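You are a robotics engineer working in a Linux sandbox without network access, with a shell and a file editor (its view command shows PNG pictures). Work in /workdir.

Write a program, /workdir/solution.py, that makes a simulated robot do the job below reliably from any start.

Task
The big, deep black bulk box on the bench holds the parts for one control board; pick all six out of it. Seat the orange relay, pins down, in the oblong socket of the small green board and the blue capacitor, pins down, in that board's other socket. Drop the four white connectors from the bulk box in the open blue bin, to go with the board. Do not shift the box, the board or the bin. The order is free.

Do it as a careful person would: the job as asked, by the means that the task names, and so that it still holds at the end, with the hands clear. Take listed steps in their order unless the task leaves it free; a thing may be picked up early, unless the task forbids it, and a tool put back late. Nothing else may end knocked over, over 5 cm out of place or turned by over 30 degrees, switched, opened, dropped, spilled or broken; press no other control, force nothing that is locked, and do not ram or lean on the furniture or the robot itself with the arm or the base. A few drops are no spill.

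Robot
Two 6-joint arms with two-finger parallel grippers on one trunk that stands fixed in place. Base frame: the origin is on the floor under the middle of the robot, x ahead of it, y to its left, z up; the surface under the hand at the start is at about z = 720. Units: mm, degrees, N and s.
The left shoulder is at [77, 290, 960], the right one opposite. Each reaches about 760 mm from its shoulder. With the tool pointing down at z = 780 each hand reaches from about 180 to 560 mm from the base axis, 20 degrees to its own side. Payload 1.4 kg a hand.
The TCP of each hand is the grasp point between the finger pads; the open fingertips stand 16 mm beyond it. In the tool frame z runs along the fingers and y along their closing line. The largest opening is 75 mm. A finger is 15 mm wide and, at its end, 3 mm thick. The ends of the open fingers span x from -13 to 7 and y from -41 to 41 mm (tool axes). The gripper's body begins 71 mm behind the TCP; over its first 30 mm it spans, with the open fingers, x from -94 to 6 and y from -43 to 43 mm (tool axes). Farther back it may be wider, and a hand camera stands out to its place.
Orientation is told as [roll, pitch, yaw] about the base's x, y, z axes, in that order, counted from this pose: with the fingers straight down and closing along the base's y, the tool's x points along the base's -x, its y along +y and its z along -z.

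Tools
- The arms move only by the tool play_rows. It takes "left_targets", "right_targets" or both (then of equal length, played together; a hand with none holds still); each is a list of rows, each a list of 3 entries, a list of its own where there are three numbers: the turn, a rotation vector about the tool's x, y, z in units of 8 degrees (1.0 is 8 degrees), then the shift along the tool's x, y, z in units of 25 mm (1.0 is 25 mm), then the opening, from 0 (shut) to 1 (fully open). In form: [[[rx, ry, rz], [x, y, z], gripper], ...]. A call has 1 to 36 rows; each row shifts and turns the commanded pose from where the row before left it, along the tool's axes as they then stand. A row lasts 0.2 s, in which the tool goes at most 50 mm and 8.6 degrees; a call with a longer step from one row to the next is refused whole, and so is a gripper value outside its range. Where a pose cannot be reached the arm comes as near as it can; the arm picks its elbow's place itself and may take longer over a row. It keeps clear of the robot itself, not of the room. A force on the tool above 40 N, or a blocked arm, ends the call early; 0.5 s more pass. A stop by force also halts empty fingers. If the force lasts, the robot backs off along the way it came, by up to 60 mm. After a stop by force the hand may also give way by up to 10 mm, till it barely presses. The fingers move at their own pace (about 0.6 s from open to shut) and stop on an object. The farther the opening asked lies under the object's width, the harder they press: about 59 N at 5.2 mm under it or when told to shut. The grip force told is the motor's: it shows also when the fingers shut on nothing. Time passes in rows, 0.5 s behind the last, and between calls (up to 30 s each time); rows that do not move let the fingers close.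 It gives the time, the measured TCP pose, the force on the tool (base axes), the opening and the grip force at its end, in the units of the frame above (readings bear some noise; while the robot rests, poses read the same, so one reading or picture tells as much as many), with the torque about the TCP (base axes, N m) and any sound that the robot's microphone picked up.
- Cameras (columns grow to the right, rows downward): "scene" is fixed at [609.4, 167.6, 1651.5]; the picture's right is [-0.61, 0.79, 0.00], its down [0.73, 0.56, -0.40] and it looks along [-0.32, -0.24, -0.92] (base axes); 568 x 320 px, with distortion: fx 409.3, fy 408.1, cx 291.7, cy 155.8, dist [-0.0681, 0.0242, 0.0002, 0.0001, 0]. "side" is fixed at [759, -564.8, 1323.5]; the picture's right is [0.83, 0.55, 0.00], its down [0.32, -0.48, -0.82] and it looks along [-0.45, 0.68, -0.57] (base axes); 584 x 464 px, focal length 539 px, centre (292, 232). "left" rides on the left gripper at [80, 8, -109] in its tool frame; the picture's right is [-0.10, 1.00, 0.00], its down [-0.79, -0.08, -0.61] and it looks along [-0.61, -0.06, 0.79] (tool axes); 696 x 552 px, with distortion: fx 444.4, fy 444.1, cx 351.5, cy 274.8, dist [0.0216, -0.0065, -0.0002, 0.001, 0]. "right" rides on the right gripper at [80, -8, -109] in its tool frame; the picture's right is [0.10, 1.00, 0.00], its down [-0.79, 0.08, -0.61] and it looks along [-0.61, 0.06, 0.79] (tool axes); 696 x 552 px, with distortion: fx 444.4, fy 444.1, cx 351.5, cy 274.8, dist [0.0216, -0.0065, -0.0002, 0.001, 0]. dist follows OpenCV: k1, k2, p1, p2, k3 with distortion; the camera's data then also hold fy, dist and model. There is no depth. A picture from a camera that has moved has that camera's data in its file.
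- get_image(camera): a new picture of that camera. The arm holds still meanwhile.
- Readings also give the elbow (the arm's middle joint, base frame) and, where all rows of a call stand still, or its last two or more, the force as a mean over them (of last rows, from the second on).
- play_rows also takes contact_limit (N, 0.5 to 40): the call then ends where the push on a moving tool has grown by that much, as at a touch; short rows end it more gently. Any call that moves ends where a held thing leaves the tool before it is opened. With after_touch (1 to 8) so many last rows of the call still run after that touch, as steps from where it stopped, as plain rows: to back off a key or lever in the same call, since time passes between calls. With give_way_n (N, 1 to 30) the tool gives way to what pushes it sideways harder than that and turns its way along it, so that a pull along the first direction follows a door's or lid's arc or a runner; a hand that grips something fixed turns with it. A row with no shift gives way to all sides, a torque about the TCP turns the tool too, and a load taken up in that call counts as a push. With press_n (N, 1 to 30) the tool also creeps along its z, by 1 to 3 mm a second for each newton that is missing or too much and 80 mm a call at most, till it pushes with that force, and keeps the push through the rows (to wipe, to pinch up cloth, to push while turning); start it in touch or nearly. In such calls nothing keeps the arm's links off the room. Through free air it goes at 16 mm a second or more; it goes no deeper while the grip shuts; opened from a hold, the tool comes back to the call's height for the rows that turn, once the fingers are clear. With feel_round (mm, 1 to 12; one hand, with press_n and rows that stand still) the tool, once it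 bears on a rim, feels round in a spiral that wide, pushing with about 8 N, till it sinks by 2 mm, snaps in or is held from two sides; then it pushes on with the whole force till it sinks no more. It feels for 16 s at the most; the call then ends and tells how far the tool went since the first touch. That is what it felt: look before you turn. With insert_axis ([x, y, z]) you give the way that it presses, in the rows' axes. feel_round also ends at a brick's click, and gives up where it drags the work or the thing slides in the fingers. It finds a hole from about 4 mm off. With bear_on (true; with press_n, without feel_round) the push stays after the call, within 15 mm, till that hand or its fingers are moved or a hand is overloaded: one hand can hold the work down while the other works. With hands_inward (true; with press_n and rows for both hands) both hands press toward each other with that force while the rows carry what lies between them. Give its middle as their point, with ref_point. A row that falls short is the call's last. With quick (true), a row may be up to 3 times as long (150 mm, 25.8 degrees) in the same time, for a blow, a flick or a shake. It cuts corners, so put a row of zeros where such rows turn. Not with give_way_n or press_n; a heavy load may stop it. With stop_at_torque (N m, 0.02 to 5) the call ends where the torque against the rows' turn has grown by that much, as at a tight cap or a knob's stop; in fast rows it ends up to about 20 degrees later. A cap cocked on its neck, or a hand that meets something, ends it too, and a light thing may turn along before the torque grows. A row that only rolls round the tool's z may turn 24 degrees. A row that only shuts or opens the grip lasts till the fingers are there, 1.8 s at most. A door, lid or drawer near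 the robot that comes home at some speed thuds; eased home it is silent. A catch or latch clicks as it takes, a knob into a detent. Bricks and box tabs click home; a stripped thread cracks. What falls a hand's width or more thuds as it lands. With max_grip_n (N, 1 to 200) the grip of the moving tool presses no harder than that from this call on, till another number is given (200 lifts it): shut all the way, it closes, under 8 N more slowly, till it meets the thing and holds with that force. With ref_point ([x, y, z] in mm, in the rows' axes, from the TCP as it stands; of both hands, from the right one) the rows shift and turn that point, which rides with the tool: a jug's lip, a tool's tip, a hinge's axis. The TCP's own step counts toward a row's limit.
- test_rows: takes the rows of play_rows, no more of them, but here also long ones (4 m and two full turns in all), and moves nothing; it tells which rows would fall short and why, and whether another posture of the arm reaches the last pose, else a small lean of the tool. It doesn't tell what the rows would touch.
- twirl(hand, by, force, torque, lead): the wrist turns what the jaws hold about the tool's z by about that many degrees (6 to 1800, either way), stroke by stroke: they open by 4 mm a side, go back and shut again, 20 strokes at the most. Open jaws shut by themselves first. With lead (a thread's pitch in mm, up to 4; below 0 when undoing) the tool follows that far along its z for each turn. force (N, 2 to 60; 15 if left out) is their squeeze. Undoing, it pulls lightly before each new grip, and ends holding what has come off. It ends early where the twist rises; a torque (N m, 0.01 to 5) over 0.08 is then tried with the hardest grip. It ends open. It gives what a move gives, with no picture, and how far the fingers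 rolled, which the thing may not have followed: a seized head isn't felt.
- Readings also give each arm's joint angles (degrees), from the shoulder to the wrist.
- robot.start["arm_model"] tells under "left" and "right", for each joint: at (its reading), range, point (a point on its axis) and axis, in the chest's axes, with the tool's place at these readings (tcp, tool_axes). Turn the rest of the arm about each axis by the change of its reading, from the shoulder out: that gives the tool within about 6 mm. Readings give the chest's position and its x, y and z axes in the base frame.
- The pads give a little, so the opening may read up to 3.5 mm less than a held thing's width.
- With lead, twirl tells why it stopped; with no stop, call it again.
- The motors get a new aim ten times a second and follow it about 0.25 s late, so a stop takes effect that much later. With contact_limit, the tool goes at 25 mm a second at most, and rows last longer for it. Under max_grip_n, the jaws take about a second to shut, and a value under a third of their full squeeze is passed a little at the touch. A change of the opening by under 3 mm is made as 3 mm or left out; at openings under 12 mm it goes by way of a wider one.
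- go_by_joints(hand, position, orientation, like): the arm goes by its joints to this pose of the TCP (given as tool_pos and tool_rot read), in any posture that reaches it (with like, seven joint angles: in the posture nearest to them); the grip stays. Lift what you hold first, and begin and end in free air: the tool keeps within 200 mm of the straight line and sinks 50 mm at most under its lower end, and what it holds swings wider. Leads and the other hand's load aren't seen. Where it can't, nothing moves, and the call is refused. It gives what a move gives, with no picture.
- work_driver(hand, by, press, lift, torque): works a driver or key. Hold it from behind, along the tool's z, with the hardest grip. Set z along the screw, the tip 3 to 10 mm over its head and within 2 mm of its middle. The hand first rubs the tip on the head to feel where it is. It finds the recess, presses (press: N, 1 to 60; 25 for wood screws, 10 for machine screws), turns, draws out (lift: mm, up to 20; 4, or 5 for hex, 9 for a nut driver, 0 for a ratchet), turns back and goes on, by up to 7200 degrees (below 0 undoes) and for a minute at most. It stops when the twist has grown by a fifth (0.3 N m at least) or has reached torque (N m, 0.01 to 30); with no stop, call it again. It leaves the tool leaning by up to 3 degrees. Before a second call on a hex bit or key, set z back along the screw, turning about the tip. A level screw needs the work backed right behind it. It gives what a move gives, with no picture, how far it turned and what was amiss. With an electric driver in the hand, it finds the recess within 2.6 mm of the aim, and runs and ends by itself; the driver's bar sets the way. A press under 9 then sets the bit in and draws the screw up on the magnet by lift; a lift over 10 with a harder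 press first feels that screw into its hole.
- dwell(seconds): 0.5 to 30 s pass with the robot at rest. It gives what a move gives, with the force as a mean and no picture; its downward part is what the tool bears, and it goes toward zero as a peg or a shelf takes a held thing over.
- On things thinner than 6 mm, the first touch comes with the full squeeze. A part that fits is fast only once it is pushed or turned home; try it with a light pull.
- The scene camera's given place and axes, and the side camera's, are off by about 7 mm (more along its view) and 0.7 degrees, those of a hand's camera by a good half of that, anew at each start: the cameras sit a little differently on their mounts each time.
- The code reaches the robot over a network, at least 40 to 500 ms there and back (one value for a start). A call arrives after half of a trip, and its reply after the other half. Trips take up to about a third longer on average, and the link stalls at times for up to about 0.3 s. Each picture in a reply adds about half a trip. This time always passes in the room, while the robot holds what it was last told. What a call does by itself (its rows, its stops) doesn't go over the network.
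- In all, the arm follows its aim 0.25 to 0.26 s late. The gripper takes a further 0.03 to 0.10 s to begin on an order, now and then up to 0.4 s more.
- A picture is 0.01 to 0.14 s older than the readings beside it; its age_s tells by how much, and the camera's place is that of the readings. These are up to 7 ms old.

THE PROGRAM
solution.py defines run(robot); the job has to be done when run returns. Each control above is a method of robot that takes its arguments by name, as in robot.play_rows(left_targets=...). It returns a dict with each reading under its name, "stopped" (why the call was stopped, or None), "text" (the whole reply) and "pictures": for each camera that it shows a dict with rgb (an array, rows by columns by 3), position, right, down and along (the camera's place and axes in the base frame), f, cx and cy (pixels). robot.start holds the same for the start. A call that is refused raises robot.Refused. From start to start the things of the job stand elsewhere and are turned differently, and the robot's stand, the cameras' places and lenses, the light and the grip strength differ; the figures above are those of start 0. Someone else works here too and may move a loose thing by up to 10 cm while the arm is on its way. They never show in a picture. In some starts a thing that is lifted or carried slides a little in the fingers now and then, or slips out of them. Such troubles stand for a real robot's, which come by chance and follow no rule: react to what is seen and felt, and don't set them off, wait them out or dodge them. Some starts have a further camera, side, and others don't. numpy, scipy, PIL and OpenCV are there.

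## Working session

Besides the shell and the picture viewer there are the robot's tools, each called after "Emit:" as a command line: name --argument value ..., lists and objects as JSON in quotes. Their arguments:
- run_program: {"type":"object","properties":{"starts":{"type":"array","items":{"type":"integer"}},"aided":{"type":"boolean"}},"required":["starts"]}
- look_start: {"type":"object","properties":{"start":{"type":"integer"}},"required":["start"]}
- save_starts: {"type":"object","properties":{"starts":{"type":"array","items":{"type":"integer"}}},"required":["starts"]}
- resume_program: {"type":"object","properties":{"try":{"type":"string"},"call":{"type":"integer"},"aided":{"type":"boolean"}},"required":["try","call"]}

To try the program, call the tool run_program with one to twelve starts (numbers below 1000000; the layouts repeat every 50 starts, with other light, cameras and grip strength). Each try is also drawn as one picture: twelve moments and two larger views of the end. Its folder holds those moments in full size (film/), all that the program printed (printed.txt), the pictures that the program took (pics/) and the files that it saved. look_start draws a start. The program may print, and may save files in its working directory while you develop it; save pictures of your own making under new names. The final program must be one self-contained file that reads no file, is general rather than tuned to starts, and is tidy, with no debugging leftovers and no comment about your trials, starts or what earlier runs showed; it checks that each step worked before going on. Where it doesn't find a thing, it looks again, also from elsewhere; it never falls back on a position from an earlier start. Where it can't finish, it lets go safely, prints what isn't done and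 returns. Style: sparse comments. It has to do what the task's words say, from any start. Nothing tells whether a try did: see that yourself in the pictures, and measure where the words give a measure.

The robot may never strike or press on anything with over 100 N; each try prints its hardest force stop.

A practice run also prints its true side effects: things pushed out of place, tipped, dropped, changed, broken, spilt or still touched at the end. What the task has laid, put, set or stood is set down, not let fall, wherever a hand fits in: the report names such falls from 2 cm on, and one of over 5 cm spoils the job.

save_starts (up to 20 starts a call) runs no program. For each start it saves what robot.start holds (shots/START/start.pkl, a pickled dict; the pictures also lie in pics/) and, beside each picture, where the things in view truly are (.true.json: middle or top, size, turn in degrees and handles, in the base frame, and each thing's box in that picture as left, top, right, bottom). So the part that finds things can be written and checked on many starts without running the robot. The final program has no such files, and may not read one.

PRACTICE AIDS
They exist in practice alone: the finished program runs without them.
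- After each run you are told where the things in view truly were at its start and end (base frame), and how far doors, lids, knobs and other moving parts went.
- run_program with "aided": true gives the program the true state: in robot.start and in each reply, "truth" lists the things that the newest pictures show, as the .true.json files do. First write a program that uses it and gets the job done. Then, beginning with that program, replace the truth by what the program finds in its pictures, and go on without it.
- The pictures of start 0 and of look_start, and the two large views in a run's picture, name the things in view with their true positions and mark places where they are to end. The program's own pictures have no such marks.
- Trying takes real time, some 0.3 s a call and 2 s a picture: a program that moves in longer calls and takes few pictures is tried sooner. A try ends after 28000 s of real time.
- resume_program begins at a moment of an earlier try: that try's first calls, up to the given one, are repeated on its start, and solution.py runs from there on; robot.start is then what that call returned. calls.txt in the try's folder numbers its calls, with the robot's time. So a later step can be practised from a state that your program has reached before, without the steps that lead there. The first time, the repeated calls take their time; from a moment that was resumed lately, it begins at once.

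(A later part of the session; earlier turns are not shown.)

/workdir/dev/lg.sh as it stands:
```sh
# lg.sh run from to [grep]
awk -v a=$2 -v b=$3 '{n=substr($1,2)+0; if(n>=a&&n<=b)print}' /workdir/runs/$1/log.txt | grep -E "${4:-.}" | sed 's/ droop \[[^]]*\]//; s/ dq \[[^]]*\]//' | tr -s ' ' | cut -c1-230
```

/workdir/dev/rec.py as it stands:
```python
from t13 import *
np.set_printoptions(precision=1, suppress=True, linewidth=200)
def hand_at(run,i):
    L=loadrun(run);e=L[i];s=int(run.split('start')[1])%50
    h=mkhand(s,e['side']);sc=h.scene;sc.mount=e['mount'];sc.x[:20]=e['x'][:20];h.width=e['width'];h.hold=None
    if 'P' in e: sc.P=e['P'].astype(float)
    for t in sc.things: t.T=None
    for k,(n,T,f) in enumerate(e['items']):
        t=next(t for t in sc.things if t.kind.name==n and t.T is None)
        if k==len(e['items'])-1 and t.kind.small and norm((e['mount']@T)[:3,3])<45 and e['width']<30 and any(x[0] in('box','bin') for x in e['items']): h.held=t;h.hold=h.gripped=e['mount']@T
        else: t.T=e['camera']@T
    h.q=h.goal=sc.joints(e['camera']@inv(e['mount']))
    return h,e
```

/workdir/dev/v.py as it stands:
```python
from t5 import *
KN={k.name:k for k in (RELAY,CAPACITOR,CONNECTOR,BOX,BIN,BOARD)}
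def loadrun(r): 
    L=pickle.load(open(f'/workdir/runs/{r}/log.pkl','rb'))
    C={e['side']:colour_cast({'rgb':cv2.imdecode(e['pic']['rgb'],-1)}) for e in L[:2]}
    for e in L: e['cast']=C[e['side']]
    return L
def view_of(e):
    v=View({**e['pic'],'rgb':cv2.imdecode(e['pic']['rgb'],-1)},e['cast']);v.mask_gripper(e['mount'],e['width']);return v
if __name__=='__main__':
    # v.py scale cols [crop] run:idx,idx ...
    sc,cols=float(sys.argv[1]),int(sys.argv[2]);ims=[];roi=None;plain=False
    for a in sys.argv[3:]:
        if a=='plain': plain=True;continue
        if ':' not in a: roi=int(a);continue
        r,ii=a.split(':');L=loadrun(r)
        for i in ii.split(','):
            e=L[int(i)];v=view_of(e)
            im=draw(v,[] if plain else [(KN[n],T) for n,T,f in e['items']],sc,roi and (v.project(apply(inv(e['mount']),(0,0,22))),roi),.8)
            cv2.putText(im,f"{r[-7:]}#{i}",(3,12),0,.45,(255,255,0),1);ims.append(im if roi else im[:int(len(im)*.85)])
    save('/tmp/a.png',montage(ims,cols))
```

Emit:
run_program --starts '[27,28,29,30,31,32,33,34,35,36,37,38]'

```text
start 27: the program ran to its end; ended at 365 s after 181 calls; force stops 0; side effects: none; picture: runs/021_start27/film.png
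truly, at the start (base frame, mm): orange relay middle [360.0, 55.0, 736.0], turned -90.0 degrees; green board relay socket top [328.0, -250.0, 728.0], turned 112.0 degrees; blue capacitor middle [420.0, 55.0, 738.0], turned -90.0 degrees; green board capacitor socket top [306.0, -194.0, 728.0], turned 112.0 degrees; white connector middle [420.0, 150.0, 732.0], turned -70.0 degrees; blue parts bin middle [595.0, -40.0, 745.0], turned -90.0 degrees; white connector middle [425.0, 110.0, 732.0], turned -20.0 degrees; white connector middle [365.0, 150.0, 732.0], turned -90.0 degrees; white connector middle [360.0, 110.0, 732.0], turned -45.0 degrees; black bulk box middle [380.0, 110.0, 762.0], turned 0.0 degrees; green control board middle [326.0, -213.0, 727.0], turned 112.0 degrees; parts scale tare button middle [554.0, 235.0, 739.0], slid to -0.0 (shut 0.0, open 2.0); board brush middle [560.0, 130.0, 736.0], turned 0.0 degrees; flux remover spray button middle [670.0, 135.0, 862.0], slid to -0.0 (shut 0.0, open 3.0); sponge middle [580.0, -210.0, 736.0]; job card middle [400.0, 450.0, 720.0], turned -90.0 degrees
truly, at the end (base frame, mm): orange relay middle [327.0, -250.0, 740.0], turned -68.0 degrees; green board relay socket top [328.0, -250.0, 728.0], turned 112.0 degrees; blue capacitor middle [306.0, -193.0, 742.0], turned -122.0 degrees; green board capacitor socket top [306.0, -194.0, 728.0], turned 112.0 degrees; white connector middle [617.0, -108.0, 732.0], turned -78.0 degrees; blue parts bin middle [595.0, -40.0, 745.0], turned -90.0 degrees; white connector middle [578.0, -7.0, 731.0], turned -158.0 degrees; white connector middle [576.0, -86.0, 733.0], turned -35.0 degrees; white connector middle [610.0, -59.0, 731.0], turned 8.0 degrees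; job card middle [400.0, 450.0, 720.0], turned -90.0 degrees; green control board middle [326.0, -213.0, 727.0], turned 112.0 degrees; blue wiping cloth middle [482.0, -592.0, 801.0], its own corners [[359.0, -466.0, 801.0], [355.0, -705.0, 802.0], [596.0, -712.0, 801.0], [601.0, -473.0, 801.0]], 100% lying open; black bulk box middle [380.0, 110.0, 762.0], turned 0.0 degrees; parts scale tare button middle [554.0, 235.0, 739.0], slid to -0.0 (shut 0.0, open 2.0); blue ink pad middle [400.0, 600.0, 726.0], turned -90.0 degrees; sponge middle [580.0, -210.0, 736.0]
truly, parts that move: parts scale tare button slides from 0 (shut) to 2 (open) mm: -0 at the start, -0 to -0 on the way, -0 at the end; flux remover spray button slides from 0 (shut) to 3 (open) mm: -0 at the start, -0 to -0 on the way, -0 at the end; print button slides from 0 (shut) to 3 (open) mm: -0 at the start, -0 to -0 on the way, -0 at the end; label printer switch turns from 0 (shut) to 60 (open) degrees: 0 at the start, 0 to 0 on the way, 0 at the end
[8] right capacitor cost 0.3
[36] right relay cost 0.4
[67] right connector cost 4.0
[93] right connector cost 4.6
[116] right connector cost 5.6
[150] right connector cost 7.8
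[180] review 0 4 2
[181] real 417 cpu 39 sim 365 pics 72

start 28: the program ran to its end; ended at 308 s after 173 calls; force stops 0; side effects: none; picture: runs/021_start28/film.png
truly, at the start (base frame, mm): orange relay middle [310.0, 5.0, 736.0], turned -90.0 degrees; green board relay socket top [407.0, -165.0, 728.0], turned -165.0 degrees; blue capacitor middle [370.0, 5.0, 738.0], turned -90.0 degrees; green board capacitor socket top [349.0, -180.0, 728.0], turned -165.0 degrees; white connector middle [370.0, 100.0, 732.0], turned -70.0 degrees; blue parts bin middle [545.0, -90.0, 745.0], turned -90.0 degrees; white connector middle [375.0, 60.0, 732.0], turned -20.0 degrees; white connector middle [315.0, 100.0, 732.0], turned -90.0 degrees; white connector middle [310.0, 60.0, 732.0], turned -45.0 degrees; black bulk box middle [330.0, 60.0, 762.0], turned 0.0 degrees; green control board middle [370.0, -162.0, 727.0], turned -165.0 degrees; board brush middle [510.0, 80.0, 736.0], turned 0.0 degrees; parts scale tare button middle [504.0, 185.0, 739.0], slid to -0.0 (shut 0.0, open 2.0); flux remover spray button middle [620.0, 85.0, 862.0], slid to -0.0 (shut 0.0, open 3.0); sponge middle [530.0, -260.0, 736.0]; flux remover can middle [620.0, 85.0, 785.0], turned -90.0 degrees
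truly, at the end (base frame, mm): orange relay middle [407.0, -164.0, 740.0], turned -165.0 degrees; green board relay socket top [407.0, -165.0, 728.0], turned -165.0 degrees; blue capacitor middle [348.0, -180.0, 742.0], turned 105.0 degrees; green board capacitor socket top [349.0, -180.0, 728.0], turned -165.0 degrees; white connector middle [526.0, -38.0, 732.0], turned -100.0 degrees; blue parts bin middle [545.0, -90.0, 745.0], turned -90.0 degrees; white connector middle [532.0, -122.0, 732.0], turned -98.0 degrees; white connector middle [522.0, -71.0, 733.0], turned -179.0 degrees; white connector middle [557.0, -163.0, 731.0], turned -31.0 degrees; job card middle [350.0, 400.0, 720.0], turned -90.0 degrees; green control board middle [370.0, -162.0, 727.0], turned -165.0 degrees; blue ink pad middle [350.0, 550.0, 726.0], turned -90.0 degrees; sponge middle [530.0, -260.0, 736.0]; parts scale tare button middle [504.0, 185.0, 739.0], slid to -0.0 (shut 0.0, open 2.0); blue wiping cloth middle [432.0, -642.0, 801.0], its own corners [[309.0, -516.0, 801.0], [305.0, -755.0, 802.0], [546.0, -762.0, 801.0], [551.0, -523.0, 801.0]], 100% lying open; parts scale middle [590.0, 240.0, 729.0], turned -90.0 degrees
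truly, parts that move: parts scale tare button slides from 0 (shut) to 2 (open) mm: -0 at the start, -0 to -0 on the way, -0 at the end; flux remover spray button slides from 0 (shut) to 3 (open) mm: -0 at the start, -0 to -0 on the way, -0 at the end; print button slides from 0 (shut) to 3 (open) mm: -0 at the start, -0 to -0 on the way, -0 at the end; label printer switch turns from 0 (shut) to 60 (open) degrees: 0 at the start, 0 to 0 on the way, 0 at the end
[8] right relay cost 0.3
[41] right capacitor cost 0.1
[76] right connector cost 3.8
[98] right connector cost 4.1
[120] right connector cost 4.2
[143] right connector cost 8.7
[172] review 0 4 2
[173] real 385 cpu 37 sim 308 pics 69

start 29: the program ran to its end; ended at 346 s after 190 calls; force stops 0; side effects: none; picture: runs/021_start29/film.png
truly, at the start (base frame, mm): orange relay middle [360.0, 5.0, 736.0], turned -90.0 degrees; green board relay socket top [427.0, -196.0, 728.0], turned 162.0 degrees; blue capacitor middle [420.0, 5.0, 738.0], turned -90.0 degrees; green board capacitor socket top [369.0, -178.0, 728.0], turned 162.0 degrees; white connector middle [420.0, 100.0, 732.0], turned -70.0 degrees; blue parts bin middle [595.0, -90.0, 745.0], turned -90.0 degrees; white connector middle [425.0, 60.0, 732.0], turned -20.0 degrees; white connector middle [365.0, 100.0, 732.0], turned -90.0 degrees; white connector middle [360.0, 60.0, 732.0], turned -45.0 degrees; green control board middle [397.0, -174.0, 727.0], turned 162.0 degrees; black bulk box middle [380.0, 60.0, 762.0], turned 0.0 degrees; parts scale tare button middle [554.0, 185.0, 739.0], slid to -0.0 (shut 0.0, open 2.0); board brush middle [560.0, 80.0, 736.0], turned 0.0 degrees; sponge middle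 [580.0, -260.0, 736.0]; flux remover spray button middle [670.0, 85.0, 862.0], slid to -0.0 (shut 0.0, open 3.0); job card middle [400.0, 400.0, 720.0], turned -90.0 degrees
truly, at the end (base frame, mm): orange relay middle [424.0, -196.0, 740.0], turned 162.0 degrees; green board relay socket top [425.0, -196.0, 728.0], turned 162.0 degrees; blue capacitor middle [367.0, -178.0, 742.0], turned 84.0 degrees; green board capacitor socket top [368.0, -178.0, 728.0], turned 162.0 degrees; white connector middle [580.0, -116.0, 732.0], turned -163.0 degrees; blue parts bin middle [595.0, -90.0, 745.0], turned -90.0 degrees; white connector middle [590.0, -97.0, 732.0], turned -119.0 degrees; white connector middle [573.0, -50.0, 731.0], turned 115.0 degrees; white connector middle [580.0, -157.0, 732.0], turned 111.0 degrees; job card middle [400.0, 400.0, 720.0], turned -90.0 degrees; green control board middle [396.0, -174.0, 727.0], turned 162.0 degrees; blue ink pad middle [400.0, 550.0, 726.0], turned -90.0 degrees; sponge middle [580.0, -260.0, 736.0]; parts scale tare button middle [554.0, 185.0, 739.0], slid to -0.0 (shut 0.0, open 2.0); blue wiping cloth middle [482.0, -642.0, 801.0], its own corners [[359.0, -516.0, 801.0], [355.0, -755.0, 802.0], [596.0, -762.0, 801.0], [601.0, -523.0, 801.0]], 100% lying open; black bulk box middle [380.0, 60.0, 762.0], turned 0.0 degrees
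truly, parts that move: parts scale tare button slides from 0 (shut) to 2 (open) mm: -0 at the start, -0 to -0 on the way, -0 at the end; flux remover spray button slides from 0 (shut) to 3 (open) mm: -0 at the start, -0 to -0 on the way, -0 at the end; print button slides from 0 (shut) to 3 (open) mm: -0 at the start, -0 to -0 on the way, -0 at the end; label printer switch turns from 0 (shut) to 60 (open) degrees: 0 at the start, 0 to 0 on the way, 0 at the end
[8] right capacitor cost 0.2
[55] right relay cost 0.3
[87] right connector cost 3.5
[109] right connector cost 4.1
[132] right connector cost 4.7
[160] right connector cost 8.6
[189] review 0 4 2
[190] real 430 cpu 38 sim 346 pics 74

start 30: the program ran to its end; ended at 316 s after 171 calls; force stops 0; side effects: none; picture: runs/021_start30/film.png
truly, at the start (base frame, mm): orange relay middle [310.0, 55.0, 736.0], turned -90.0 degrees; green board relay socket top [341.0, -175.0, 728.0], turned 30.0 degrees; blue capacitor middle [370.0, 55.0, 738.0], turned -90.0 degrees; green board capacitor socket top [392.0, -145.0, 728.0], turned 30.0 degrees; white connector middle [370.0, 150.0, 732.0], turned -70.0 degrees; blue parts bin middle [545.0, -40.0, 745.0], turned -90.0 degrees; white connector middle [375.0, 110.0, 732.0], turned -20.0 degrees; white connector middle [315.0, 150.0, 732.0], turned -90.0 degrees; white connector middle [310.0, 110.0, 732.0], turned -45.0 degrees; black bulk box middle [330.0, 110.0, 762.0], turned 0.0 degrees; green control board middle [377.0, -168.0, 727.0], turned 30.0 degrees; board brush middle [510.0, 130.0, 736.0], turned 0.0 degrees; flux remover spray button middle [620.0, 135.0, 862.0], slid to -0.0 (shut 0.0, open 3.0); sponge middle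 [530.0, -210.0, 736.0]; flux remover can middle [620.0, 135.0, 785.0], turned -90.0 degrees; parts scale middle [590.0, 290.0, 729.0], turned -90.0 degrees
truly, at the end (base frame, mm): orange relay middle [339.0, -176.0, 740.0], turned -150.0 degrees; green board relay socket top [341.0, -175.0, 728.0], turned 30.0 degrees; blue capacitor middle [392.0, -144.0, 742.0], turned 124.0 degrees; green board capacitor socket top [392.0, -145.0, 728.0], turned 30.0 degrees; white connector middle [556.0, -106.0, 732.0], turned -119.0 degrees; blue parts bin middle [545.0, -40.0, 745.0], turned -90.0 degrees; white connector middle [547.0, 8.0, 731.0], turned 177.0 degrees; white connector middle [550.0, -81.0, 731.0], turned -173.0 degrees; white connector middle [543.0, -44.0, 733.0], turned 88.0 degrees; job card middle [350.0, 450.0, 720.0], turned -90.0 degrees; green control board middle [377.0, -168.0, 727.0], turned 30.0 degrees; parts scale tare button middle [504.0, 235.0, 739.0], slid to -0.0 (shut 0.0, open 2.0); blue wiping cloth middle [432.0, -592.0, 801.0], its own corners [[309.0, -466.0, 801.0], [305.0, -705.0, 802.0], [546.0, -712.0, 801.0], [551.0, -473.0, 801.0]], 100% lying open; sponge middle [530.0, -210.0, 736.0]; black bulk box middle [330.0, 110.0, 762.0], turned 0.0 degrees; parts scale middle [590.0, 290.0, 729.0], turned -90.0 degrees
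truly, parts that move: flux remover spray button slides from 0 (shut) to 3 (open) mm: -0 at the start, -0 to -0 on the way, -0 at the end; parts scale tare button slides from 0 (shut) to 2 (open) mm: -0 at the start, -0 to -0 on the way, -0 at the end; print button slides from 0 (shut) to 3 (open) mm: -0 at the start, -0 to -0 on the way, -0 at the end; label printer switch turns from 0 (shut) to 60 (open) degrees: 0 at the start, 0 to 0 on the way, 0 at the end
[8] right capacitor cost 0.3
[39] right relay cost 0.4
[73] right connector cost 3.9
[95] right connector cost 4.2
[117] right connector cost 5.2
[140] right connector cost 9.3
[170] review 0 4 2
[171] real 400 cpu 36 sim 316 pics 69

start 31: the program ran to its end; ended at 353 s after 194 calls; force stops 0; side effects: none; picture: runs/021_start31/film.png
truly, at the start (base frame, mm): orange relay middle [310.0, 105.0, 736.0], turned -90.0 degrees; green board relay socket top [299.0, -133.0, 728.0], turned -13.0 degrees; blue capacitor middle [370.0, 105.0, 738.0], turned -90.0 degrees; green board capacitor socket top [357.0, -147.0, 728.0], turned -13.0 degrees; white connector middle [370.0, 200.0, 732.0], turned -70.0 degrees; blue parts bin middle [545.0, 10.0, 745.0], turned -90.0 degrees; white connector middle [375.0, 160.0, 732.0], turned -20.0 degrees; white connector middle [315.0, 200.0, 732.0], turned -90.0 degrees; white connector middle [310.0, 160.0, 732.0], turned -45.0 degrees; black bulk box middle [330.0, 160.0, 762.0], turned 0.0 degrees; green control board middle [330.0, -153.0, 727.0], turned -13.0 degrees; parts scale tare button middle [504.0, 285.0, 739.0], slid to -0.0 (shut 0.0, open 2.0); board brush middle [510.0, 180.0, 736.0], turned 0.0 degrees; sponge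 middle [530.0, -160.0, 736.0]; flux remover spray button middle [620.0, 185.0, 862.0], slid to -0.0 (shut 0.0, open 3.0); job card middle [350.0, 500.0, 720.0], turned -90.0 degrees
truly, at the end (base frame, mm): orange relay middle [297.0, -134.0, 740.0], turned 167.0 degrees; green board relay socket top [299.0, -133.0, 728.0], turned -13.0 degrees; blue capacitor middle [357.0, -147.0, 742.0], turned 176.0 degrees; green board capacitor socket top [357.0, -147.0, 728.0], turned -13.0 degrees; white connector middle [526.0, 51.0, 731.0], turned 98.0 degrees; blue parts bin middle [545.0, 10.0, 745.0], turned -90.0 degrees; white connector middle [573.0, 34.0, 732.0], turned -96.0 degrees; white connector middle [542.0, -61.0, 732.0], turned -45.0 degrees; white connector middle [544.0, 1.0, 731.0], turned 110.0 degrees; blue wiping cloth middle [432.0, -542.0, 801.0], its own corners [[310.0, -416.0, 801.0], [305.0, -655.0, 802.0], [547.0, -662.0, 801.0], [551.0, -423.0, 801.0]], 100% lying open; parts scale tare button middle [504.0, 285.0, 739.0], slid to -0.0 (shut 0.0, open 2.0); job card middle [350.0, 500.0, 720.0], turned -90.0 degrees; black bulk box middle [330.0, 160.0, 762.0], turned 0.0 degrees; green control board middle [330.0, -153.0, 727.0], turned -13.0 degrees; board brush middle [510.0, 180.0, 736.0], turned 0.0 degrees; flux remover spray button middle [620.0, 185.0, 862.0], slid to -0.0 (shut 0.0, open 3.0)
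truly, parts that move: parts scale tare button slides from 0 (shut) to 2 (open) mm: -0 at the start, -0 to -0 on the way, -0 at the end; flux remover spray button slides from 0 (shut) to 3 (open) mm: -0 at the start, -0 to -0 on the way, -0 at the end; print button slides from 0 (shut) to 3 (open) mm: -0 at the start, -0 to -0 on the way, -0 at the end; label printer switch turns from 0 (shut) to 60 (open) degrees: 0 at the start, 0 to 0 on the way, 0 at the end; top cabinet drawer slides from 0 (shut) to 420 (open) mm: 0 at the start, 0 to 0 on the way, 0 at the end
[8] right relay cost 0.5
[34] right capacitor cost 0.7
[66] right connector cost 4.2
[88] right connector cost 4.6
[110] right connector cost 8.7
[133] right connector no plan
[139] left connector cost 1.9
[165] right connector cost 4.0
[193] review 0 4 2
[194] real 429 cpu 36 sim 353 pics 78

start 32: the program ran to its end; ended at 425 s after 242 calls; force stops 0; side effects: none; picture: runs/021_start32/film.png
truly, at the start (base frame, mm): orange relay middle [360.0, 105.0, 736.0], turned -90.0 degrees; green board relay socket top [306.0, -131.0, 728.0], turned 86.0 degrees; blue capacitor middle [420.0, 105.0, 738.0], turned -90.0 degrees; green board capacitor socket top [310.0, -71.0, 728.0], turned 86.0 degrees; white connector middle [420.0, 200.0, 732.0], turned -70.0 degrees; blue parts bin middle [595.0, 10.0, 745.0], turned -90.0 degrees; white connector middle [425.0, 160.0, 732.0], turned -20.0 degrees; white connector middle [365.0, 200.0, 732.0], turned -90.0 degrees; white connector middle [360.0, 160.0, 732.0], turned -45.0 degrees; black bulk box middle [380.0, 160.0, 762.0], turned 0.0 degrees; green control board middle [320.0, -97.0, 727.0], turned 86.0 degrees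; parts scale tare button middle [554.0, 285.0, 739.0], slid to -0.0 (shut 0.0, open 2.0); board brush middle [560.0, 180.0, 736.0], turned 0.0 degrees; flux remover spray button middle [670.0, 185.0, 862.0], slid to -0.0 (shut 0.0, open 3.0); job card middle [400.0, 500.0, 720.0], turned -90.0 degrees; flux remover can middle [670.0, 185.0, 785.0], turned -90.0 degrees
truly, at the end (base frame, mm): orange relay middle [304.0, -131.0, 740.0], turned -93.0 degrees; green board relay socket top [305.0, -131.0, 728.0], turned 86.0 degrees; blue capacitor middle [308.0, -71.0, 742.0], turned 121.0 degrees; green board capacitor socket top [309.0, -71.0, 728.0], turned 86.0 degrees; white connector middle [606.0, 0.0, 731.0], turned 57.0 degrees; blue parts bin middle [595.0, 10.0, 745.0], turned -90.0 degrees; white connector middle [560.0, -57.0, 732.0], turned 104.0 degrees; white connector middle [623.0, -26.0, 732.0], turned 149.0 degrees; white connector middle [604.0, -59.0, 732.0], turned 60.0 degrees; blue wiping cloth middle [482.0, -542.0, 801.0], its own corners [[360.0, -416.0, 801.0], [355.0, -655.0, 802.0], [597.0, -662.0, 801.0], [601.0, -423.0, 801.0]], 100% lying open; black bulk box middle [380.0, 160.0, 762.0], turned 0.0 degrees; job card middle [400.0, 500.0, 720.0], turned -90.0 degrees; parts scale tare button middle [554.0, 285.0, 739.0], slid to -0.0 (shut 0.0, open 2.0); green control board middle [320.0, -97.0, 727.0], turned 86.0 degrees; board brush middle [560.0, 180.0, 736.0], turned 0.0 degrees; top cabinet drawer middle [474.0, -540.0, 670.0], slid to 0.0 (shut 0.0, open 420.0)
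truly, parts that move: parts scale tare button slides from 0 (shut) to 2 (open) mm: -0 at the start, -0 to -0 on the way, -0 at the end; flux remover spray button slides from 0 (shut) to 3 (open) mm: -0 at the start, -0 to -0 on the way, -0 at the end; top cabinet drawer slides from 0 (shut) to 420 (open) mm: 0 at the start, 0 to 0 on the way, 0 at the end; print button slides from 0 (shut) to 3 (open) mm: -0 at the start, -0 to -0 on the way, -0 at the end; label printer switch turns from 0 (shut) to 60 (open) degrees: 0 at the start, 0 to 0 on the way, 0 at the end
[8] right capacitor cost 1.8
[53] right relay cost 1.1
[85] right connector cost 9.0
[107] right connector cost 10.0
[130] right connector no plan
[136] left connector cost 2.1
[161] right connector cost 6.7
[183] right connector no plan
[187] left connector cost 2.9
[212] right connector cost 5.0
[241] review 0 4 2
[242] real 523 cpu 43 sim 426 pics 97

start 33: the program ran to its end; ended at 372 s after 170 calls; force stops 0; side effects: none; picture: runs/021_start33/film.png
truly, at the start (base frame, mm): orange relay middle [310.0, 55.0, 736.0], turned -90.0 degrees; green board relay socket top [295.0, -227.0, 728.0], turned 76.0 degrees; blue capacitor middle [370.0, 55.0, 738.0], turned -90.0 degrees; green board capacitor socket top [309.0, -169.0, 728.0], turned 76.0 degrees; white connector middle [370.0, 150.0, 732.0], turned -70.0 degrees; blue parts bin middle [545.0, -40.0, 745.0], turned -90.0 degrees; white connector middle [375.0, 110.0, 732.0], turned -20.0 degrees; white connector middle [315.0, 150.0, 732.0], turned -90.0 degrees; white connector middle [310.0, 110.0, 732.0], turned -45.0 degrees; green control board middle [315.0, -196.0, 727.0], turned 76.0 degrees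; black bulk box middle [330.0, 110.0, 762.0], turned 0.0 degrees; sponge middle [530.0, -210.0, 736.0]; board brush middle [510.0, 130.0, 736.0], turned 0.0 degrees; flux remover spray button middle [620.0, 135.0, 862.0], slid to -0.0 (shut 0.0, open 3.0); parts scale tare button middle [504.0, 235.0, 739.0], slid to -0.0 (shut 0.0, open 2.0); flux remover can middle [620.0, 135.0, 785.0], turned -90.0 degrees
truly, at the end (base frame, mm): orange relay middle [295.0, -227.0, 740.0], turned -104.0 degrees; green board relay socket top [295.0, -227.0, 728.0], turned 76.0 degrees; blue capacitor middle [308.0, -168.0, 742.0], turned 57.0 degrees; green board capacitor socket top [309.0, -169.0, 728.0], turned 76.0 degrees; white connector middle [563.0, 26.0, 732.0], turned 178.0 degrees; blue parts bin middle [544.0, -40.0, 745.0], turned -90.0 degrees; white connector middle [548.0, -92.0, 731.0], turned -80.0 degrees; white connector middle [549.0, -6.0, 732.0], turned -121.0 degrees; white connector middle [533.0, -37.0, 732.0], turned 64.0 degrees; job card middle [350.0, 450.0, 720.0], turned -90.0 degrees; green control board middle [315.0, -196.0, 727.0], turned 76.0 degrees; parts scale tare button middle [504.0, 235.0, 739.0], slid to -0.0 (shut 0.0, open 2.0); blue wiping cloth middle [432.0, -592.0, 801.0], its own corners [[309.0, -466.0, 801.0], [305.0, -705.0, 802.0], [546.0, -712.0, 801.0], [551.0, -473.0, 801.0]], 100% lying open; black bulk box middle [331.0, 111.0, 762.0], turned 0.0 degrees; sponge middle [530.0, -210.0, 736.0]; blue ink pad middle [350.0, 600.0, 726.0], turned -90.0 degrees
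truly, parts that move: flux remover spray button slides from 0 (shut) to 3 (open) mm: -0 at the start, -0 to -0 on the way, -0 at the end; parts scale tare button slides from 0 (shut) to 2 (open) mm: -0 at the start, -0 to -0 on the way, -0 at the end; print button slides from 0 (shut) to 3 (open) mm: -0 at the start, -0 to -0 on the way, -0 at the end; label printer switch turns from 0 (shut) to 60 (open) degrees: 0 at the start, 0 to 0 on the way, 0 at the end
[8] right capacitor cost 0.2
[35] right relay cost 0.3
[65] right connector cost 3.8
[87] right connector cost 4.1
[92] Setback: the connector is not where it was
[94] right connector cost 4.3
[116] right connector cost 2.8
[139] right connector cost 9.1
[169] review 0 4 2
[170] real 433 cpu 38 sim 371 pics 69

start 34: the program ran to its end; ended at 385 s after 182 calls; force stops 0; side effects: none; picture: runs/021_start34/film.png
truly, at the start (base frame, mm): orange relay middle [360.0, 55.0, 736.0], turned -90.0 degrees; green board relay socket top [322.0, -181.0, 728.0], turned 10.0 degrees; blue capacitor middle [420.0, 55.0, 738.0], turned -90.0 degrees; green board capacitor socket top [381.0, -171.0, 728.0], turned 10.0 degrees; white connector middle [420.0, 150.0, 732.0], turned -70.0 degrees; blue parts bin middle [595.0, -40.0, 745.0], turned -90.0 degrees; white connector middle [425.0, 110.0, 732.0], turned -20.0 degrees; white connector middle [365.0, 150.0, 732.0], turned -90.0 degrees; white connector middle [360.0, 110.0, 732.0], turned -45.0 degrees; black bulk box middle [380.0, 110.0, 762.0], turned 0.0 degrees; green control board middle [359.0, -187.0, 727.0], turned 10.0 degrees; board brush middle [560.0, 130.0, 736.0], turned 0.0 degrees; parts scale tare button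 middle [554.0, 235.0, 739.0], slid to -0.0 (shut 0.0, open 2.0); flux remover spray button middle [670.0, 135.0, 862.0], slid to -0.0 (shut 0.0, open 3.0); flux remover can middle [670.0, 135.0, 785.0], turned -90.0 degrees; sponge middle [580.0, -210.0, 736.0]
truly, at the end (base frame, mm): orange relay middle [323.0, -180.0, 740.0], turned 9.0 degrees; green board relay socket top [322.0, -181.0, 728.0], turned 10.0 degrees; blue capacitor middle [381.0, -171.0, 742.0], turned -114.0 degrees; green board capacitor socket top [381.0, -171.0, 728.0], turned 10.0 degrees; white connector middle [573.0, 38.0, 731.0], turned 49.0 degrees; blue parts bin middle [595.0, -40.0, 745.0], turned -90.0 degrees; white connector middle [614.0, -16.0, 731.0], turned -174.0 degrees; white connector middle [604.0, -91.0, 731.0], turned -31.0 degrees; white connector middle [593.0, -59.0, 733.0], turned 80.0 degrees; job card middle [400.0, 450.0, 720.0], turned -90.0 degrees; green control board middle [359.0, -187.0, 727.0], turned 10.0 degrees; blue wiping cloth middle [482.0, -592.0, 801.0], its own corners [[359.0, -466.0, 801.0], [355.0, -705.0, 802.0], [596.0, -712.0, 801.0], [601.0, -473.0, 801.0]], 100% lying open; black bulk box middle [380.0, 110.0, 762.0], turned 0.0 degrees; parts scale tare button middle [554.0, 235.0, 739.0], slid to -0.0 (shut 0.0, open 2.0); blue ink pad middle [400.0, 600.0, 726.0], turned -90.0 degrees; sponge middle [580.0, -210.0, 736.0]
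truly, parts that move: parts scale tare button slides from 0 (shut) to 2 (open) mm: -0 at the start, -0 to -0 on the way, -0 at the end; flux remover spray button slides from 0 (shut) to 3 (open) mm: -0 at the start, -0 to -0 on the way, -0 at the end; label printer switch turns from 0 (shut) to 60 (open) degrees: 0 at the start, 0 to 0 on the way, 0 at the end; print button slides from 0 (shut) to 3 (open) mm: -0 at the start, -0 to -0 on the way, -0 at the end
[6] right capacitor cost 0.4
[10] Setback: the capacitor is not where it was
[12] right capacitor cost 3.5
[38] right relay cost 0.4
[82] right connector cost 4.0
[104] right connector cost 4.6
[127] right connector cost 5.8
[151] right connector cost 11.0
[181] review 0 4 2
[182] real 438 cpu 34 sim 385 pics 73

start 35: the program ran to its end; ended at 381 s after 209 calls; force stops 0; side effects: none; picture: runs/021_start35/film.png
truly, at the start (base frame, mm): orange relay middle [360.0, 55.0, 736.0], turned -90.0 degrees; green board relay socket top [378.0, -139.0, 728.0], turned -134.0 degrees; blue capacitor middle [420.0, 55.0, 738.0], turned -90.0 degrees; green board capacitor socket top [336.0, -182.0, 728.0], turned -134.0 degrees; white connector middle [420.0, 150.0, 732.0], turned -70.0 degrees; blue parts bin middle [595.0, -40.0, 745.0], turned -90.0 degrees; white connector middle [425.0, 110.0, 732.0], turned -20.0 degrees; white connector middle [365.0, 150.0, 732.0], turned -90.0 degrees; white connector middle [360.0, 110.0, 732.0], turned -45.0 degrees; black bulk box middle [380.0, 110.0, 762.0], turned 0.0 degrees; green control board middle [345.0, -156.0, 727.0], turned -134.0 degrees; board brush middle [560.0, 130.0, 736.0], turned 0.0 degrees; parts scale tare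 button middle [554.0, 235.0, 739.0], slid to -0.0 (shut 0.0, open 2.0); sponge middle [580.0, -210.0, 736.0]; flux remover spray button middle [670.0, 135.0, 862.0], slid to -0.0 (shut 0.0, open 3.0); flux remover can middle [670.0, 135.0, 785.0], turned -90.0 degrees
truly, at the end (base frame, mm): orange relay middle [378.0, -138.0, 740.0], turned -135.0 degrees; green board relay socket top [378.0, -139.0, 728.0], turned -134.0 degrees; blue capacitor middle [337.0, -182.0, 742.0], turned 172.0 degrees; green board capacitor socket top [336.0, -182.0, 728.0], turned -134.0 degrees; white connector middle [568.0, -8.0, 732.0], turned 173.0 degrees; blue parts bin middle [595.0, -40.0, 745.0], turned -90.0 degrees; white connector middle [619.0, -13.0, 731.0], turned -94.0 degrees; white connector middle [575.0, -92.0, 732.0], turned -108.0 degrees; white connector middle [625.0, -63.0, 731.0], turned 127.0 degrees; job card middle [400.0, 450.0, 720.0], turned -90.0 degrees; green control board middle [345.0, -156.0, 727.0], turned -134.0 degrees; blue wiping cloth middle [482.0, -592.0, 801.0], its own corners [[360.0, -466.0, 801.0], [355.0, -705.0, 802.0], [597.0, -712.0, 801.0], [601.0, -473.0, 801.0]], 100% lying open; black bulk box middle [380.0, 110.0, 762.0], turned 0.0 degrees; parts scale tare button middle [554.0, 235.0, 739.0], slid to -0.0 (shut 0.0, open 2.0); blue ink pad middle [400.0, 600.0, 726.0], turned -90.0 degrees; sponge middle [580.0, -210.0, 736.0]
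truly, parts that move: parts scale tare button slides from 0 (shut) to 2 (open) mm: -0 at the start, -0 to -0 on the way, -0 at the end; flux remover spray button slides from 0 (shut) to 3 (open) mm: -0 at the start, -0 to -0 on the way, -0 at the end; print button slides from 0 (shut) to 3 (open) mm: -0 at the start, -0 to -0 on the way, -0 at the end; label printer switch turns from 0 (shut) to 60 (open) degrees: 0 at the start, 0 to 0 on the way, 0 at the end
[8] right relay cost 0.3
[39] right capacitor cost 0.2
[90] right connector cost 3.9
[117] right connector cost 3.8
[145] right connector cost 5.2
[178] right connector cost 9.1
[208] review 0 4 2
[209] real 464 cpu 42 sim 381 pics 84

start 36: the program ran to its end; ended at 331 s after 168 calls; force stops 0; side effects: none; picture: runs/021_start36/film.png
truly, at the start (base frame, mm): orange relay middle [360.0, 5.0, 736.0], turned -90.0 degrees; green board relay socket top [270.0, -196.0, 728.0], turned 58.0 degrees; blue capacitor middle [420.0, 5.0, 738.0], turned -90.0 degrees; green board capacitor socket top [302.0, -146.0, 728.0], turned 58.0 degrees; white connector middle [420.0, 100.0, 732.0], turned -70.0 degrees; blue parts bin middle [595.0, -90.0, 745.0], turned -90.0 degrees; white connector middle [425.0, 60.0, 732.0], turned -20.0 degrees; white connector middle [365.0, 100.0, 732.0], turned -90.0 degrees; white connector middle [360.0, 60.0, 732.0], turned -45.0 degrees; black bulk box middle [380.0, 60.0, 762.0], turned 0.0 degrees; green control board middle [299.0, -173.0, 727.0], turned 58.0 degrees; board brush middle [560.0, 80.0, 736.0], turned 0.0 degrees; parts scale tare button middle [554.0, 185.0, 739.0], slid to -0.0 (shut 0.0, open 2.0); flux remover spray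 button middle [670.0, 85.0, 862.0], slid to -0.0 (shut 0.0, open 3.0); flux remover can middle [670.0, 85.0, 785.0], turned -90.0 degrees; job card middle [400.0, 400.0, 720.0], turned -90.0 degrees
truly, at the end (base frame, mm): orange relay middle [267.0, -197.0, 737.0], turned -125.0 degrees; green board relay socket top [269.0, -196.0, 725.0], turned 58.0 degrees; blue capacitor middle [300.0, -144.0, 742.0], turned 129.0 degrees; green board capacitor socket top [301.0, -146.0, 728.0], turned 58.0 degrees; white connector middle [558.0, -115.0, 731.0], turned -117.0 degrees; blue parts bin middle [595.0, -90.0, 745.0], turned -90.0 degrees; white connector middle [593.0, -109.0, 731.0], turned -98.0 degrees; white connector middle [578.0, -57.0, 732.0], turned -164.0 degrees; white connector middle [595.0, -153.0, 731.0], turned 105.0 degrees; job card middle [400.0, 400.0, 720.0], turned -90.0 degrees; green control board middle [298.0, -173.0, 727.0], turned 58.0 degrees; blue ink pad middle [400.0, 550.0, 726.0], turned -90.0 degrees; sponge middle [580.0, -260.0, 736.0]; parts scale tare button middle [554.0, 185.0, 739.0], slid to -0.0 (shut 0.0, open 2.0); blue wiping cloth middle [482.0, -642.0, 801.0], its own corners [[359.0, -516.0, 801.0], [355.0, -755.0, 802.0], [596.0, -762.0, 801.0], [601.0, -523.0, 801.0]], 100% lying open; black bulk box middle [380.0, 60.0, 762.0], turned 0.0 degrees
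truly, parts that move: parts scale tare button slides from 0 (shut) to 2 (open) mm: -0 at the start, -0 to -0 on the way, -0 at the end; flux remover spray button slides from 0 (shut) to 3 (open) mm: -0 at the start, -0 to -0 on the way, -0 at the end; print button slides from 0 (shut) to 3 (open) mm: -0 at the start, -0 to -0 on the way, -0 at the end; label printer switch turns from 0 (shut) to 60 (open) degrees: 0 at the start, 0 to 0 on the way, 0 at the end
[8] right capacitor cost 0.2
[42] right relay cost 0.3
[71] right connector cost 3.5
[92] right connector cost 4.1
[114] right connector cost 5.2
[138] right connector cost 8.6
[167] review 0 4 2
[168] real 393 cpu 37 sim 331 pics 68

start 37: the program ran to its end; ended at 339 s after 181 calls; force stops 0; side effects: none; picture: runs/021_start37/film.png
truly, at the start (base frame, mm): orange relay middle [360.0, 5.0, 736.0], turned -90.0 degrees; green board relay socket top [319.0, -284.0, 728.0], turned 78.0 degrees; blue capacitor middle [420.0, 5.0, 738.0], turned -90.0 degrees; green board capacitor socket top [331.0, -225.0, 728.0], turned 78.0 degrees; white connector middle [420.0, 100.0, 732.0], turned -70.0 degrees; blue parts bin middle [595.0, -90.0, 745.0], turned -90.0 degrees; white connector middle [425.0, 60.0, 732.0], turned -20.0 degrees; white connector middle [365.0, 100.0, 732.0], turned -90.0 degrees; white connector middle [360.0, 60.0, 732.0], turned -45.0 degrees; black bulk box middle [380.0, 60.0, 762.0], turned 0.0 degrees; green control board middle [338.0, -252.0, 727.0], turned 78.0 degrees; sponge middle [580.0, -260.0, 736.0]; board brush middle [560.0, 80.0, 736.0], turned 0.0 degrees; flux remover spray button middle [670.0, 85.0, 862.0], slid to -0.0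 (shut 0.0, open 3.0); job card middle [400.0, 400.0, 720.0], turned -90.0 degrees; flux remover can middle [670.0, 85.0, 785.0], turned -90.0 degrees
truly, at the end (base frame, mm): orange relay middle [318.0, -284.0, 740.0], turned -102.0 degrees; green board relay socket top [319.0, -284.0, 728.0], turned 78.0 degrees; blue capacitor middle [332.0, -225.0, 742.0], turned 56.0 degrees; green board capacitor socket top [331.0, -225.0, 728.0], turned 78.0 degrees; white connector middle [597.0, -106.0, 732.0], turned 172.0 degrees; blue parts bin middle [595.0, -90.0, 745.0], turned -90.0 degrees; white connector middle [579.0, -78.0, 731.0], turned 81.0 degrees; white connector middle [597.0, -32.0, 733.0], turned 122.0 degrees; white connector middle [607.0, -134.0, 732.0], turned 75.0 degrees; green control board middle [338.0, -252.0, 727.0], turned 78.0 degrees; job card middle [400.0, 400.0, 720.0], turned -90.0 degrees; blue ink pad middle [400.0, 550.0, 726.0], turned -90.0 degrees; sponge middle [580.0, -260.0, 736.0]; parts scale tare button middle [554.0, 185.0, 739.0], slid to -0.0 (shut 0.0, open 2.0); blue wiping cloth middle [482.0, -642.0, 801.0], its own corners [[359.0, -516.0, 801.0], [355.0, -755.0, 802.0], [596.0, -762.0, 801.0], [601.0, -523.0, 801.0]], 100% lying open; black bulk box middle [380.0, 60.0, 762.0], turned 0.0 degrees
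truly, parts that move: flux remover spray button slides from 0 (shut) to 3 (open) mm: -0 at the start, -0 to -0 on the way, -0 at the end; parts scale tare button slides from 0 (shut) to 2 (open) mm: -0 at the start, -0 to -0 on the way, -0 at the end; print button slides from 0 (shut) to 3 (open) mm: -0 at the start, -0 to -0 on the way, -0 at the end; label printer switch turns from 0 (shut) to 60 (open) degrees: 0 at the start, 0 to 0 on the way, 0 at the end
[8] right capacitor cost 0.2
[46] right relay cost 0.3
[75] right connector cost 3.8
[97] right connector cost 4.2
[125] right connector cost 3.4
[149] right connector cost 6.9
[180] review 0 4 2
[181] real 405 cpu 37 sim 339 pics 72

start 38: the program ran to its end; ended at 520 s after 279 calls; force stops 0; side effects: none; picture: runs/021_start38/film.png
truly, at the start (base frame, mm): orange relay middle [410.0, 55.0, 736.0], turned -90.0 degrees; green board relay socket top [455.0, -185.0, 728.0], turned -96.0 degrees; blue capacitor middle [470.0, 55.0, 738.0], turned -90.0 degrees; green board capacitor socket top [449.0, -245.0, 728.0], turned -96.0 degrees; white connector middle [470.0, 150.0, 732.0], turned -70.0 degrees; blue parts bin middle [645.0, -40.0, 745.0], turned -90.0 degrees; white connector middle [475.0, 110.0, 732.0], turned -20.0 degrees; white connector middle [415.0, 150.0, 732.0], turned -90.0 degrees; white connector middle [410.0, 110.0, 732.0], turned -45.0 degrees; black bulk box middle [430.0, 110.0, 762.0], turned 0.0 degrees; green control board middle [440.0, -219.0, 727.0], turned -96.0 degrees; parts scale tare button middle [604.0, 235.0, 739.0], slid to -0.0 (shut 0.0, open 2.0); board brush middle [610.0, 130.0, 736.0], turned 0.0 degrees; job card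 middle [450.0, 450.0, 720.0], turned -90.0 degrees; flux remover spray button middle [720.0, 135.0, 862.0], slid to -0.0 (shut 0.0, open 3.0); sponge middle [630.0, -210.0, 736.0]
truly, at the end (base frame, mm): orange relay middle [455.0, -185.0, 740.0], turned -95.0 degrees; green board relay socket top [455.0, -185.0, 728.0], turned -96.0 degrees; blue capacitor middle [449.0, -245.0, 742.0], turned 17.0 degrees; green board capacitor socket top [449.0, -245.0, 728.0], turned -96.0 degrees; white connector middle [656.0, -20.0, 733.0], turned 67.0 degrees; blue parts bin middle [645.0, -40.0, 745.0], turned -90.0 degrees; white connector middle [620.0, -52.0, 731.0], turned -21.0 degrees; white connector middle [692.0, -101.0, 732.0], turned 55.0 degrees; white connector middle [656.0, -66.0, 731.0], turned 134.0 degrees; job card middle [450.0, 450.0, 720.0], turned -90.0 degrees; green control board middle [440.0, -219.0, 727.0], turned -96.0 degrees; black bulk box middle [430.0, 110.0, 762.0], turned 0.0 degrees; blue wiping cloth middle [532.0, -592.0, 801.0], its own corners [[409.0, -466.0, 801.0], [405.0, -705.0, 802.0], [646.0, -712.0, 801.0], [651.0, -473.0, 801.0]], 100% lying open; blue ink pad middle [450.0, 600.0, 726.0], turned -90.0 degrees; parts scale tare button middle [604.0, 235.0, 739.0], slid to -0.0 (shut 0.0, open 2.0); sponge middle [630.0, -210.0, 736.0]
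truly, parts that move: parts scale tare button slides from 0 (shut) to 2 (open) mm: -0 at the start, -0 to -0 on the way, -0 at the end; flux remover spray button slides from 0 (shut) to 3 (open) mm: -0 at the start, -0 to -0 on the way, -0 at the end; print button slides from 0 (shut) to 3 (open) mm: -0 at the start, -0 to -0 on the way, -0 at the end; label printer switch turns from 0 (shut) to 60 (open) degrees: 0 at the start, 0 to 0 on the way, 0 at the end
[8] right relay cost 0.6
[36] right capacitor cost 2.3
[41] Setback: the capacitor is not where it was
[45] right capacitor cost 0.2
[84] right connector cost 9.0
[106] right connector no plan
[110] left connector cost 2.2
[136] right connector cost 6.5
[158] right connector no plan
[162] left connector cost 2.4
[198] right connector cost 7.4
[219] right connector no plan
[223] left connector cost 2.9
[249] right connector cost 6.9
[278] review 0 4 2
[279] real 581 cpu 52 sim 520 pics 112
```

```bash
cd /workdir/dev; cp -r src src_021; cat rm.py mf.sh ins.py; OMP_NUM_THREADS=1 python rm.py 6 021_start{27,28,29,30,31,32,33,34,35,36,37,38}
```

```text
# least room between gripper and box walls, per look
from rec import *
for a in sys.argv[2:]:
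    L=loadrun(a);o=[]
    for i,e in enumerate(L):
        B=[e['camera']@T for n,T,f in e['items'] if n=='box']
        if not B: continue
        tool=e['camera']@inv(e['mount']);P,m=gripper_points(round(e['width']));W=apply(inv(B[0])@tool,P)
        d=np.min([norm((abs(W-c)-h).clip(0),axis=1) for c,h in BOX.solids],axis=0);j=d.argmin()
        if d[j]<float(sys.argv[1]): o.append(f"{e['side'][0]}#{i}c{e['call']} {d[j]:.0f}mm at {P[j].round().astype(int).tolist()} lean{np.degrees(np.arccos(-tool[2,2])):.0f}".replace(', ',','))
    print(a,' | '.join(o))
bash lg.sh $1 $2 $3 'misf|SLID|cost|Setb' | sed 's/\[ /[/; s/ misfit//; s/^\[\([0-9]*\) [0-9]*s\]/\1/' | awk '{printf "%s%s %s %s| ", $1,$2,$3,$4} END{print ""}'
# insertion table in radial/tangential coordinates
from v import *
import glob
for r in sorted(sum([glob.glob(f'/workdir/runs/{a}*') for a in sys.argv[1:]],[])):
    r=r.split('/')[-1];L=loadrun(r);prev=None;out={}
    for i,e in enumerate(L):
        d={n:T for n,T,f in e['items']}
        if e['side']!='right' or e['width']>20 or 'board' not in d or not (ns:=[n for n in('relay','capacitor') if n in d and norm((e['mount']@d[n])[:3,3])<45]): prev=None;continue
        n=ns[0];S=e['camera']@d['board']@SOCKETS[KN[n]];P=e['camera']@d[n];u=(S[:3,3]-[77,-290,0])*[1,1,0];u/=norm(u)
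        m=np.array([u,np.cross(Z,u),Z])@(P-S)[:3,3]
        if prev is not None and m[2]<prev[2]-1.5 and m[2]<7.2 and prev[2]<13 and norm(m[:2])<10:
            tool=e['camera']@inv(e['mount'])
            out.setdefault(f"{n[:3]} R{norm(S[:2,3]-[77,-290])/10:.0f} spin{angle_about(Z,u,np.cross(tool[:3,1],Z))/10:.0f}0 lean{round(np.degrees(np.arcsin(-tool[2,0]))/8)*8}",[]).append(f"#{i}({prev[0]:.1f},{prev[1]:.1f},{prev[2]:.1f})>({m[0]:.1f},{m[1]:.1f},{m[2]:.1f})")
        prev=m
    for k in out: print(r[4:],k,*out[k])
021_start27 
021_start28 
021_start29 
021_start30 
021_start31 
021_start32 
021_start33 
021_start34 
021_start35 
021_start36 
021_start37 
021_start38 
```

```bash
cd /workdir/dev; bash mf.sh 021_start29 8 55; echo; bash mf.sh 021_start32 8 53; echo; bash mf.sh 021_start34 38 82; echo; bash mf.sh 021_start35 39 90
```

```text
8right capacitor cost| 26[1.8 2.6 33.8| 28[0.9 -0.8 17.7| 33[0.6 0.2 7.4| 37[0.3 1.0 10.1| 39[1.2 1.3 5.9| 44[-0.2 1.0 8.8| 46[0.9 0.8 8.2| 48[1.9 -0.2 7.4| 50[1.3 -0.4 5.9| 52[0.8 -0.2 -0.3| 55right relay cost| 

8right capacitor cost| 24[-0.2 0.1 34.8| 26[0.8 0.3 17.3| 31[-1.3 -0.2 7.9| 35[0.2 -0.5 7.8| 37[1.4 -0.3 4.8| 39[1.4 -0.3 4.6| 41[-3.8 -0.8 36.4| 43[2.9 -0.1 16.6| 46[-0.6 0.4 9.2| 48[-0.0 0.4 7.6| 50[0.3 -0.6 0.7| 53right relay cost| 

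38right relay cost| 55[-0.1 1.0 33.7| 57[0.4 0.4 16.6| 61[0.4 0.6 9.1| 63[2.3 1.5 5.0| 65[-3.5 -1.1 38.9| 67[1.6 2.0 14.9| 69[0.1 1.6 7.4| 74[-0.1 -0.5 8.7| 76[-0.0 -0.5 2.7| 82right connector cost| 

39right capacitor cost| 56[3.2 -0.1 33.8| 58[0.3 -1.7 17.3| 60[-1.2 -0.4 7.6| 64[-0.2 -0.5 7.4| 66[-0.1 -1.0 5.1| 68[0.3 -1.2 5.6| 70[-2.4 2.6 35.6| 72[0.8 -2.5 16.9| 74[1.6 -0.3 7.7| 80[-0.2 -0.5 7.5| 82[-0.6 -0.4 5.1| 84[-1.2 0.8 1.0| 90right connector cost| 
```

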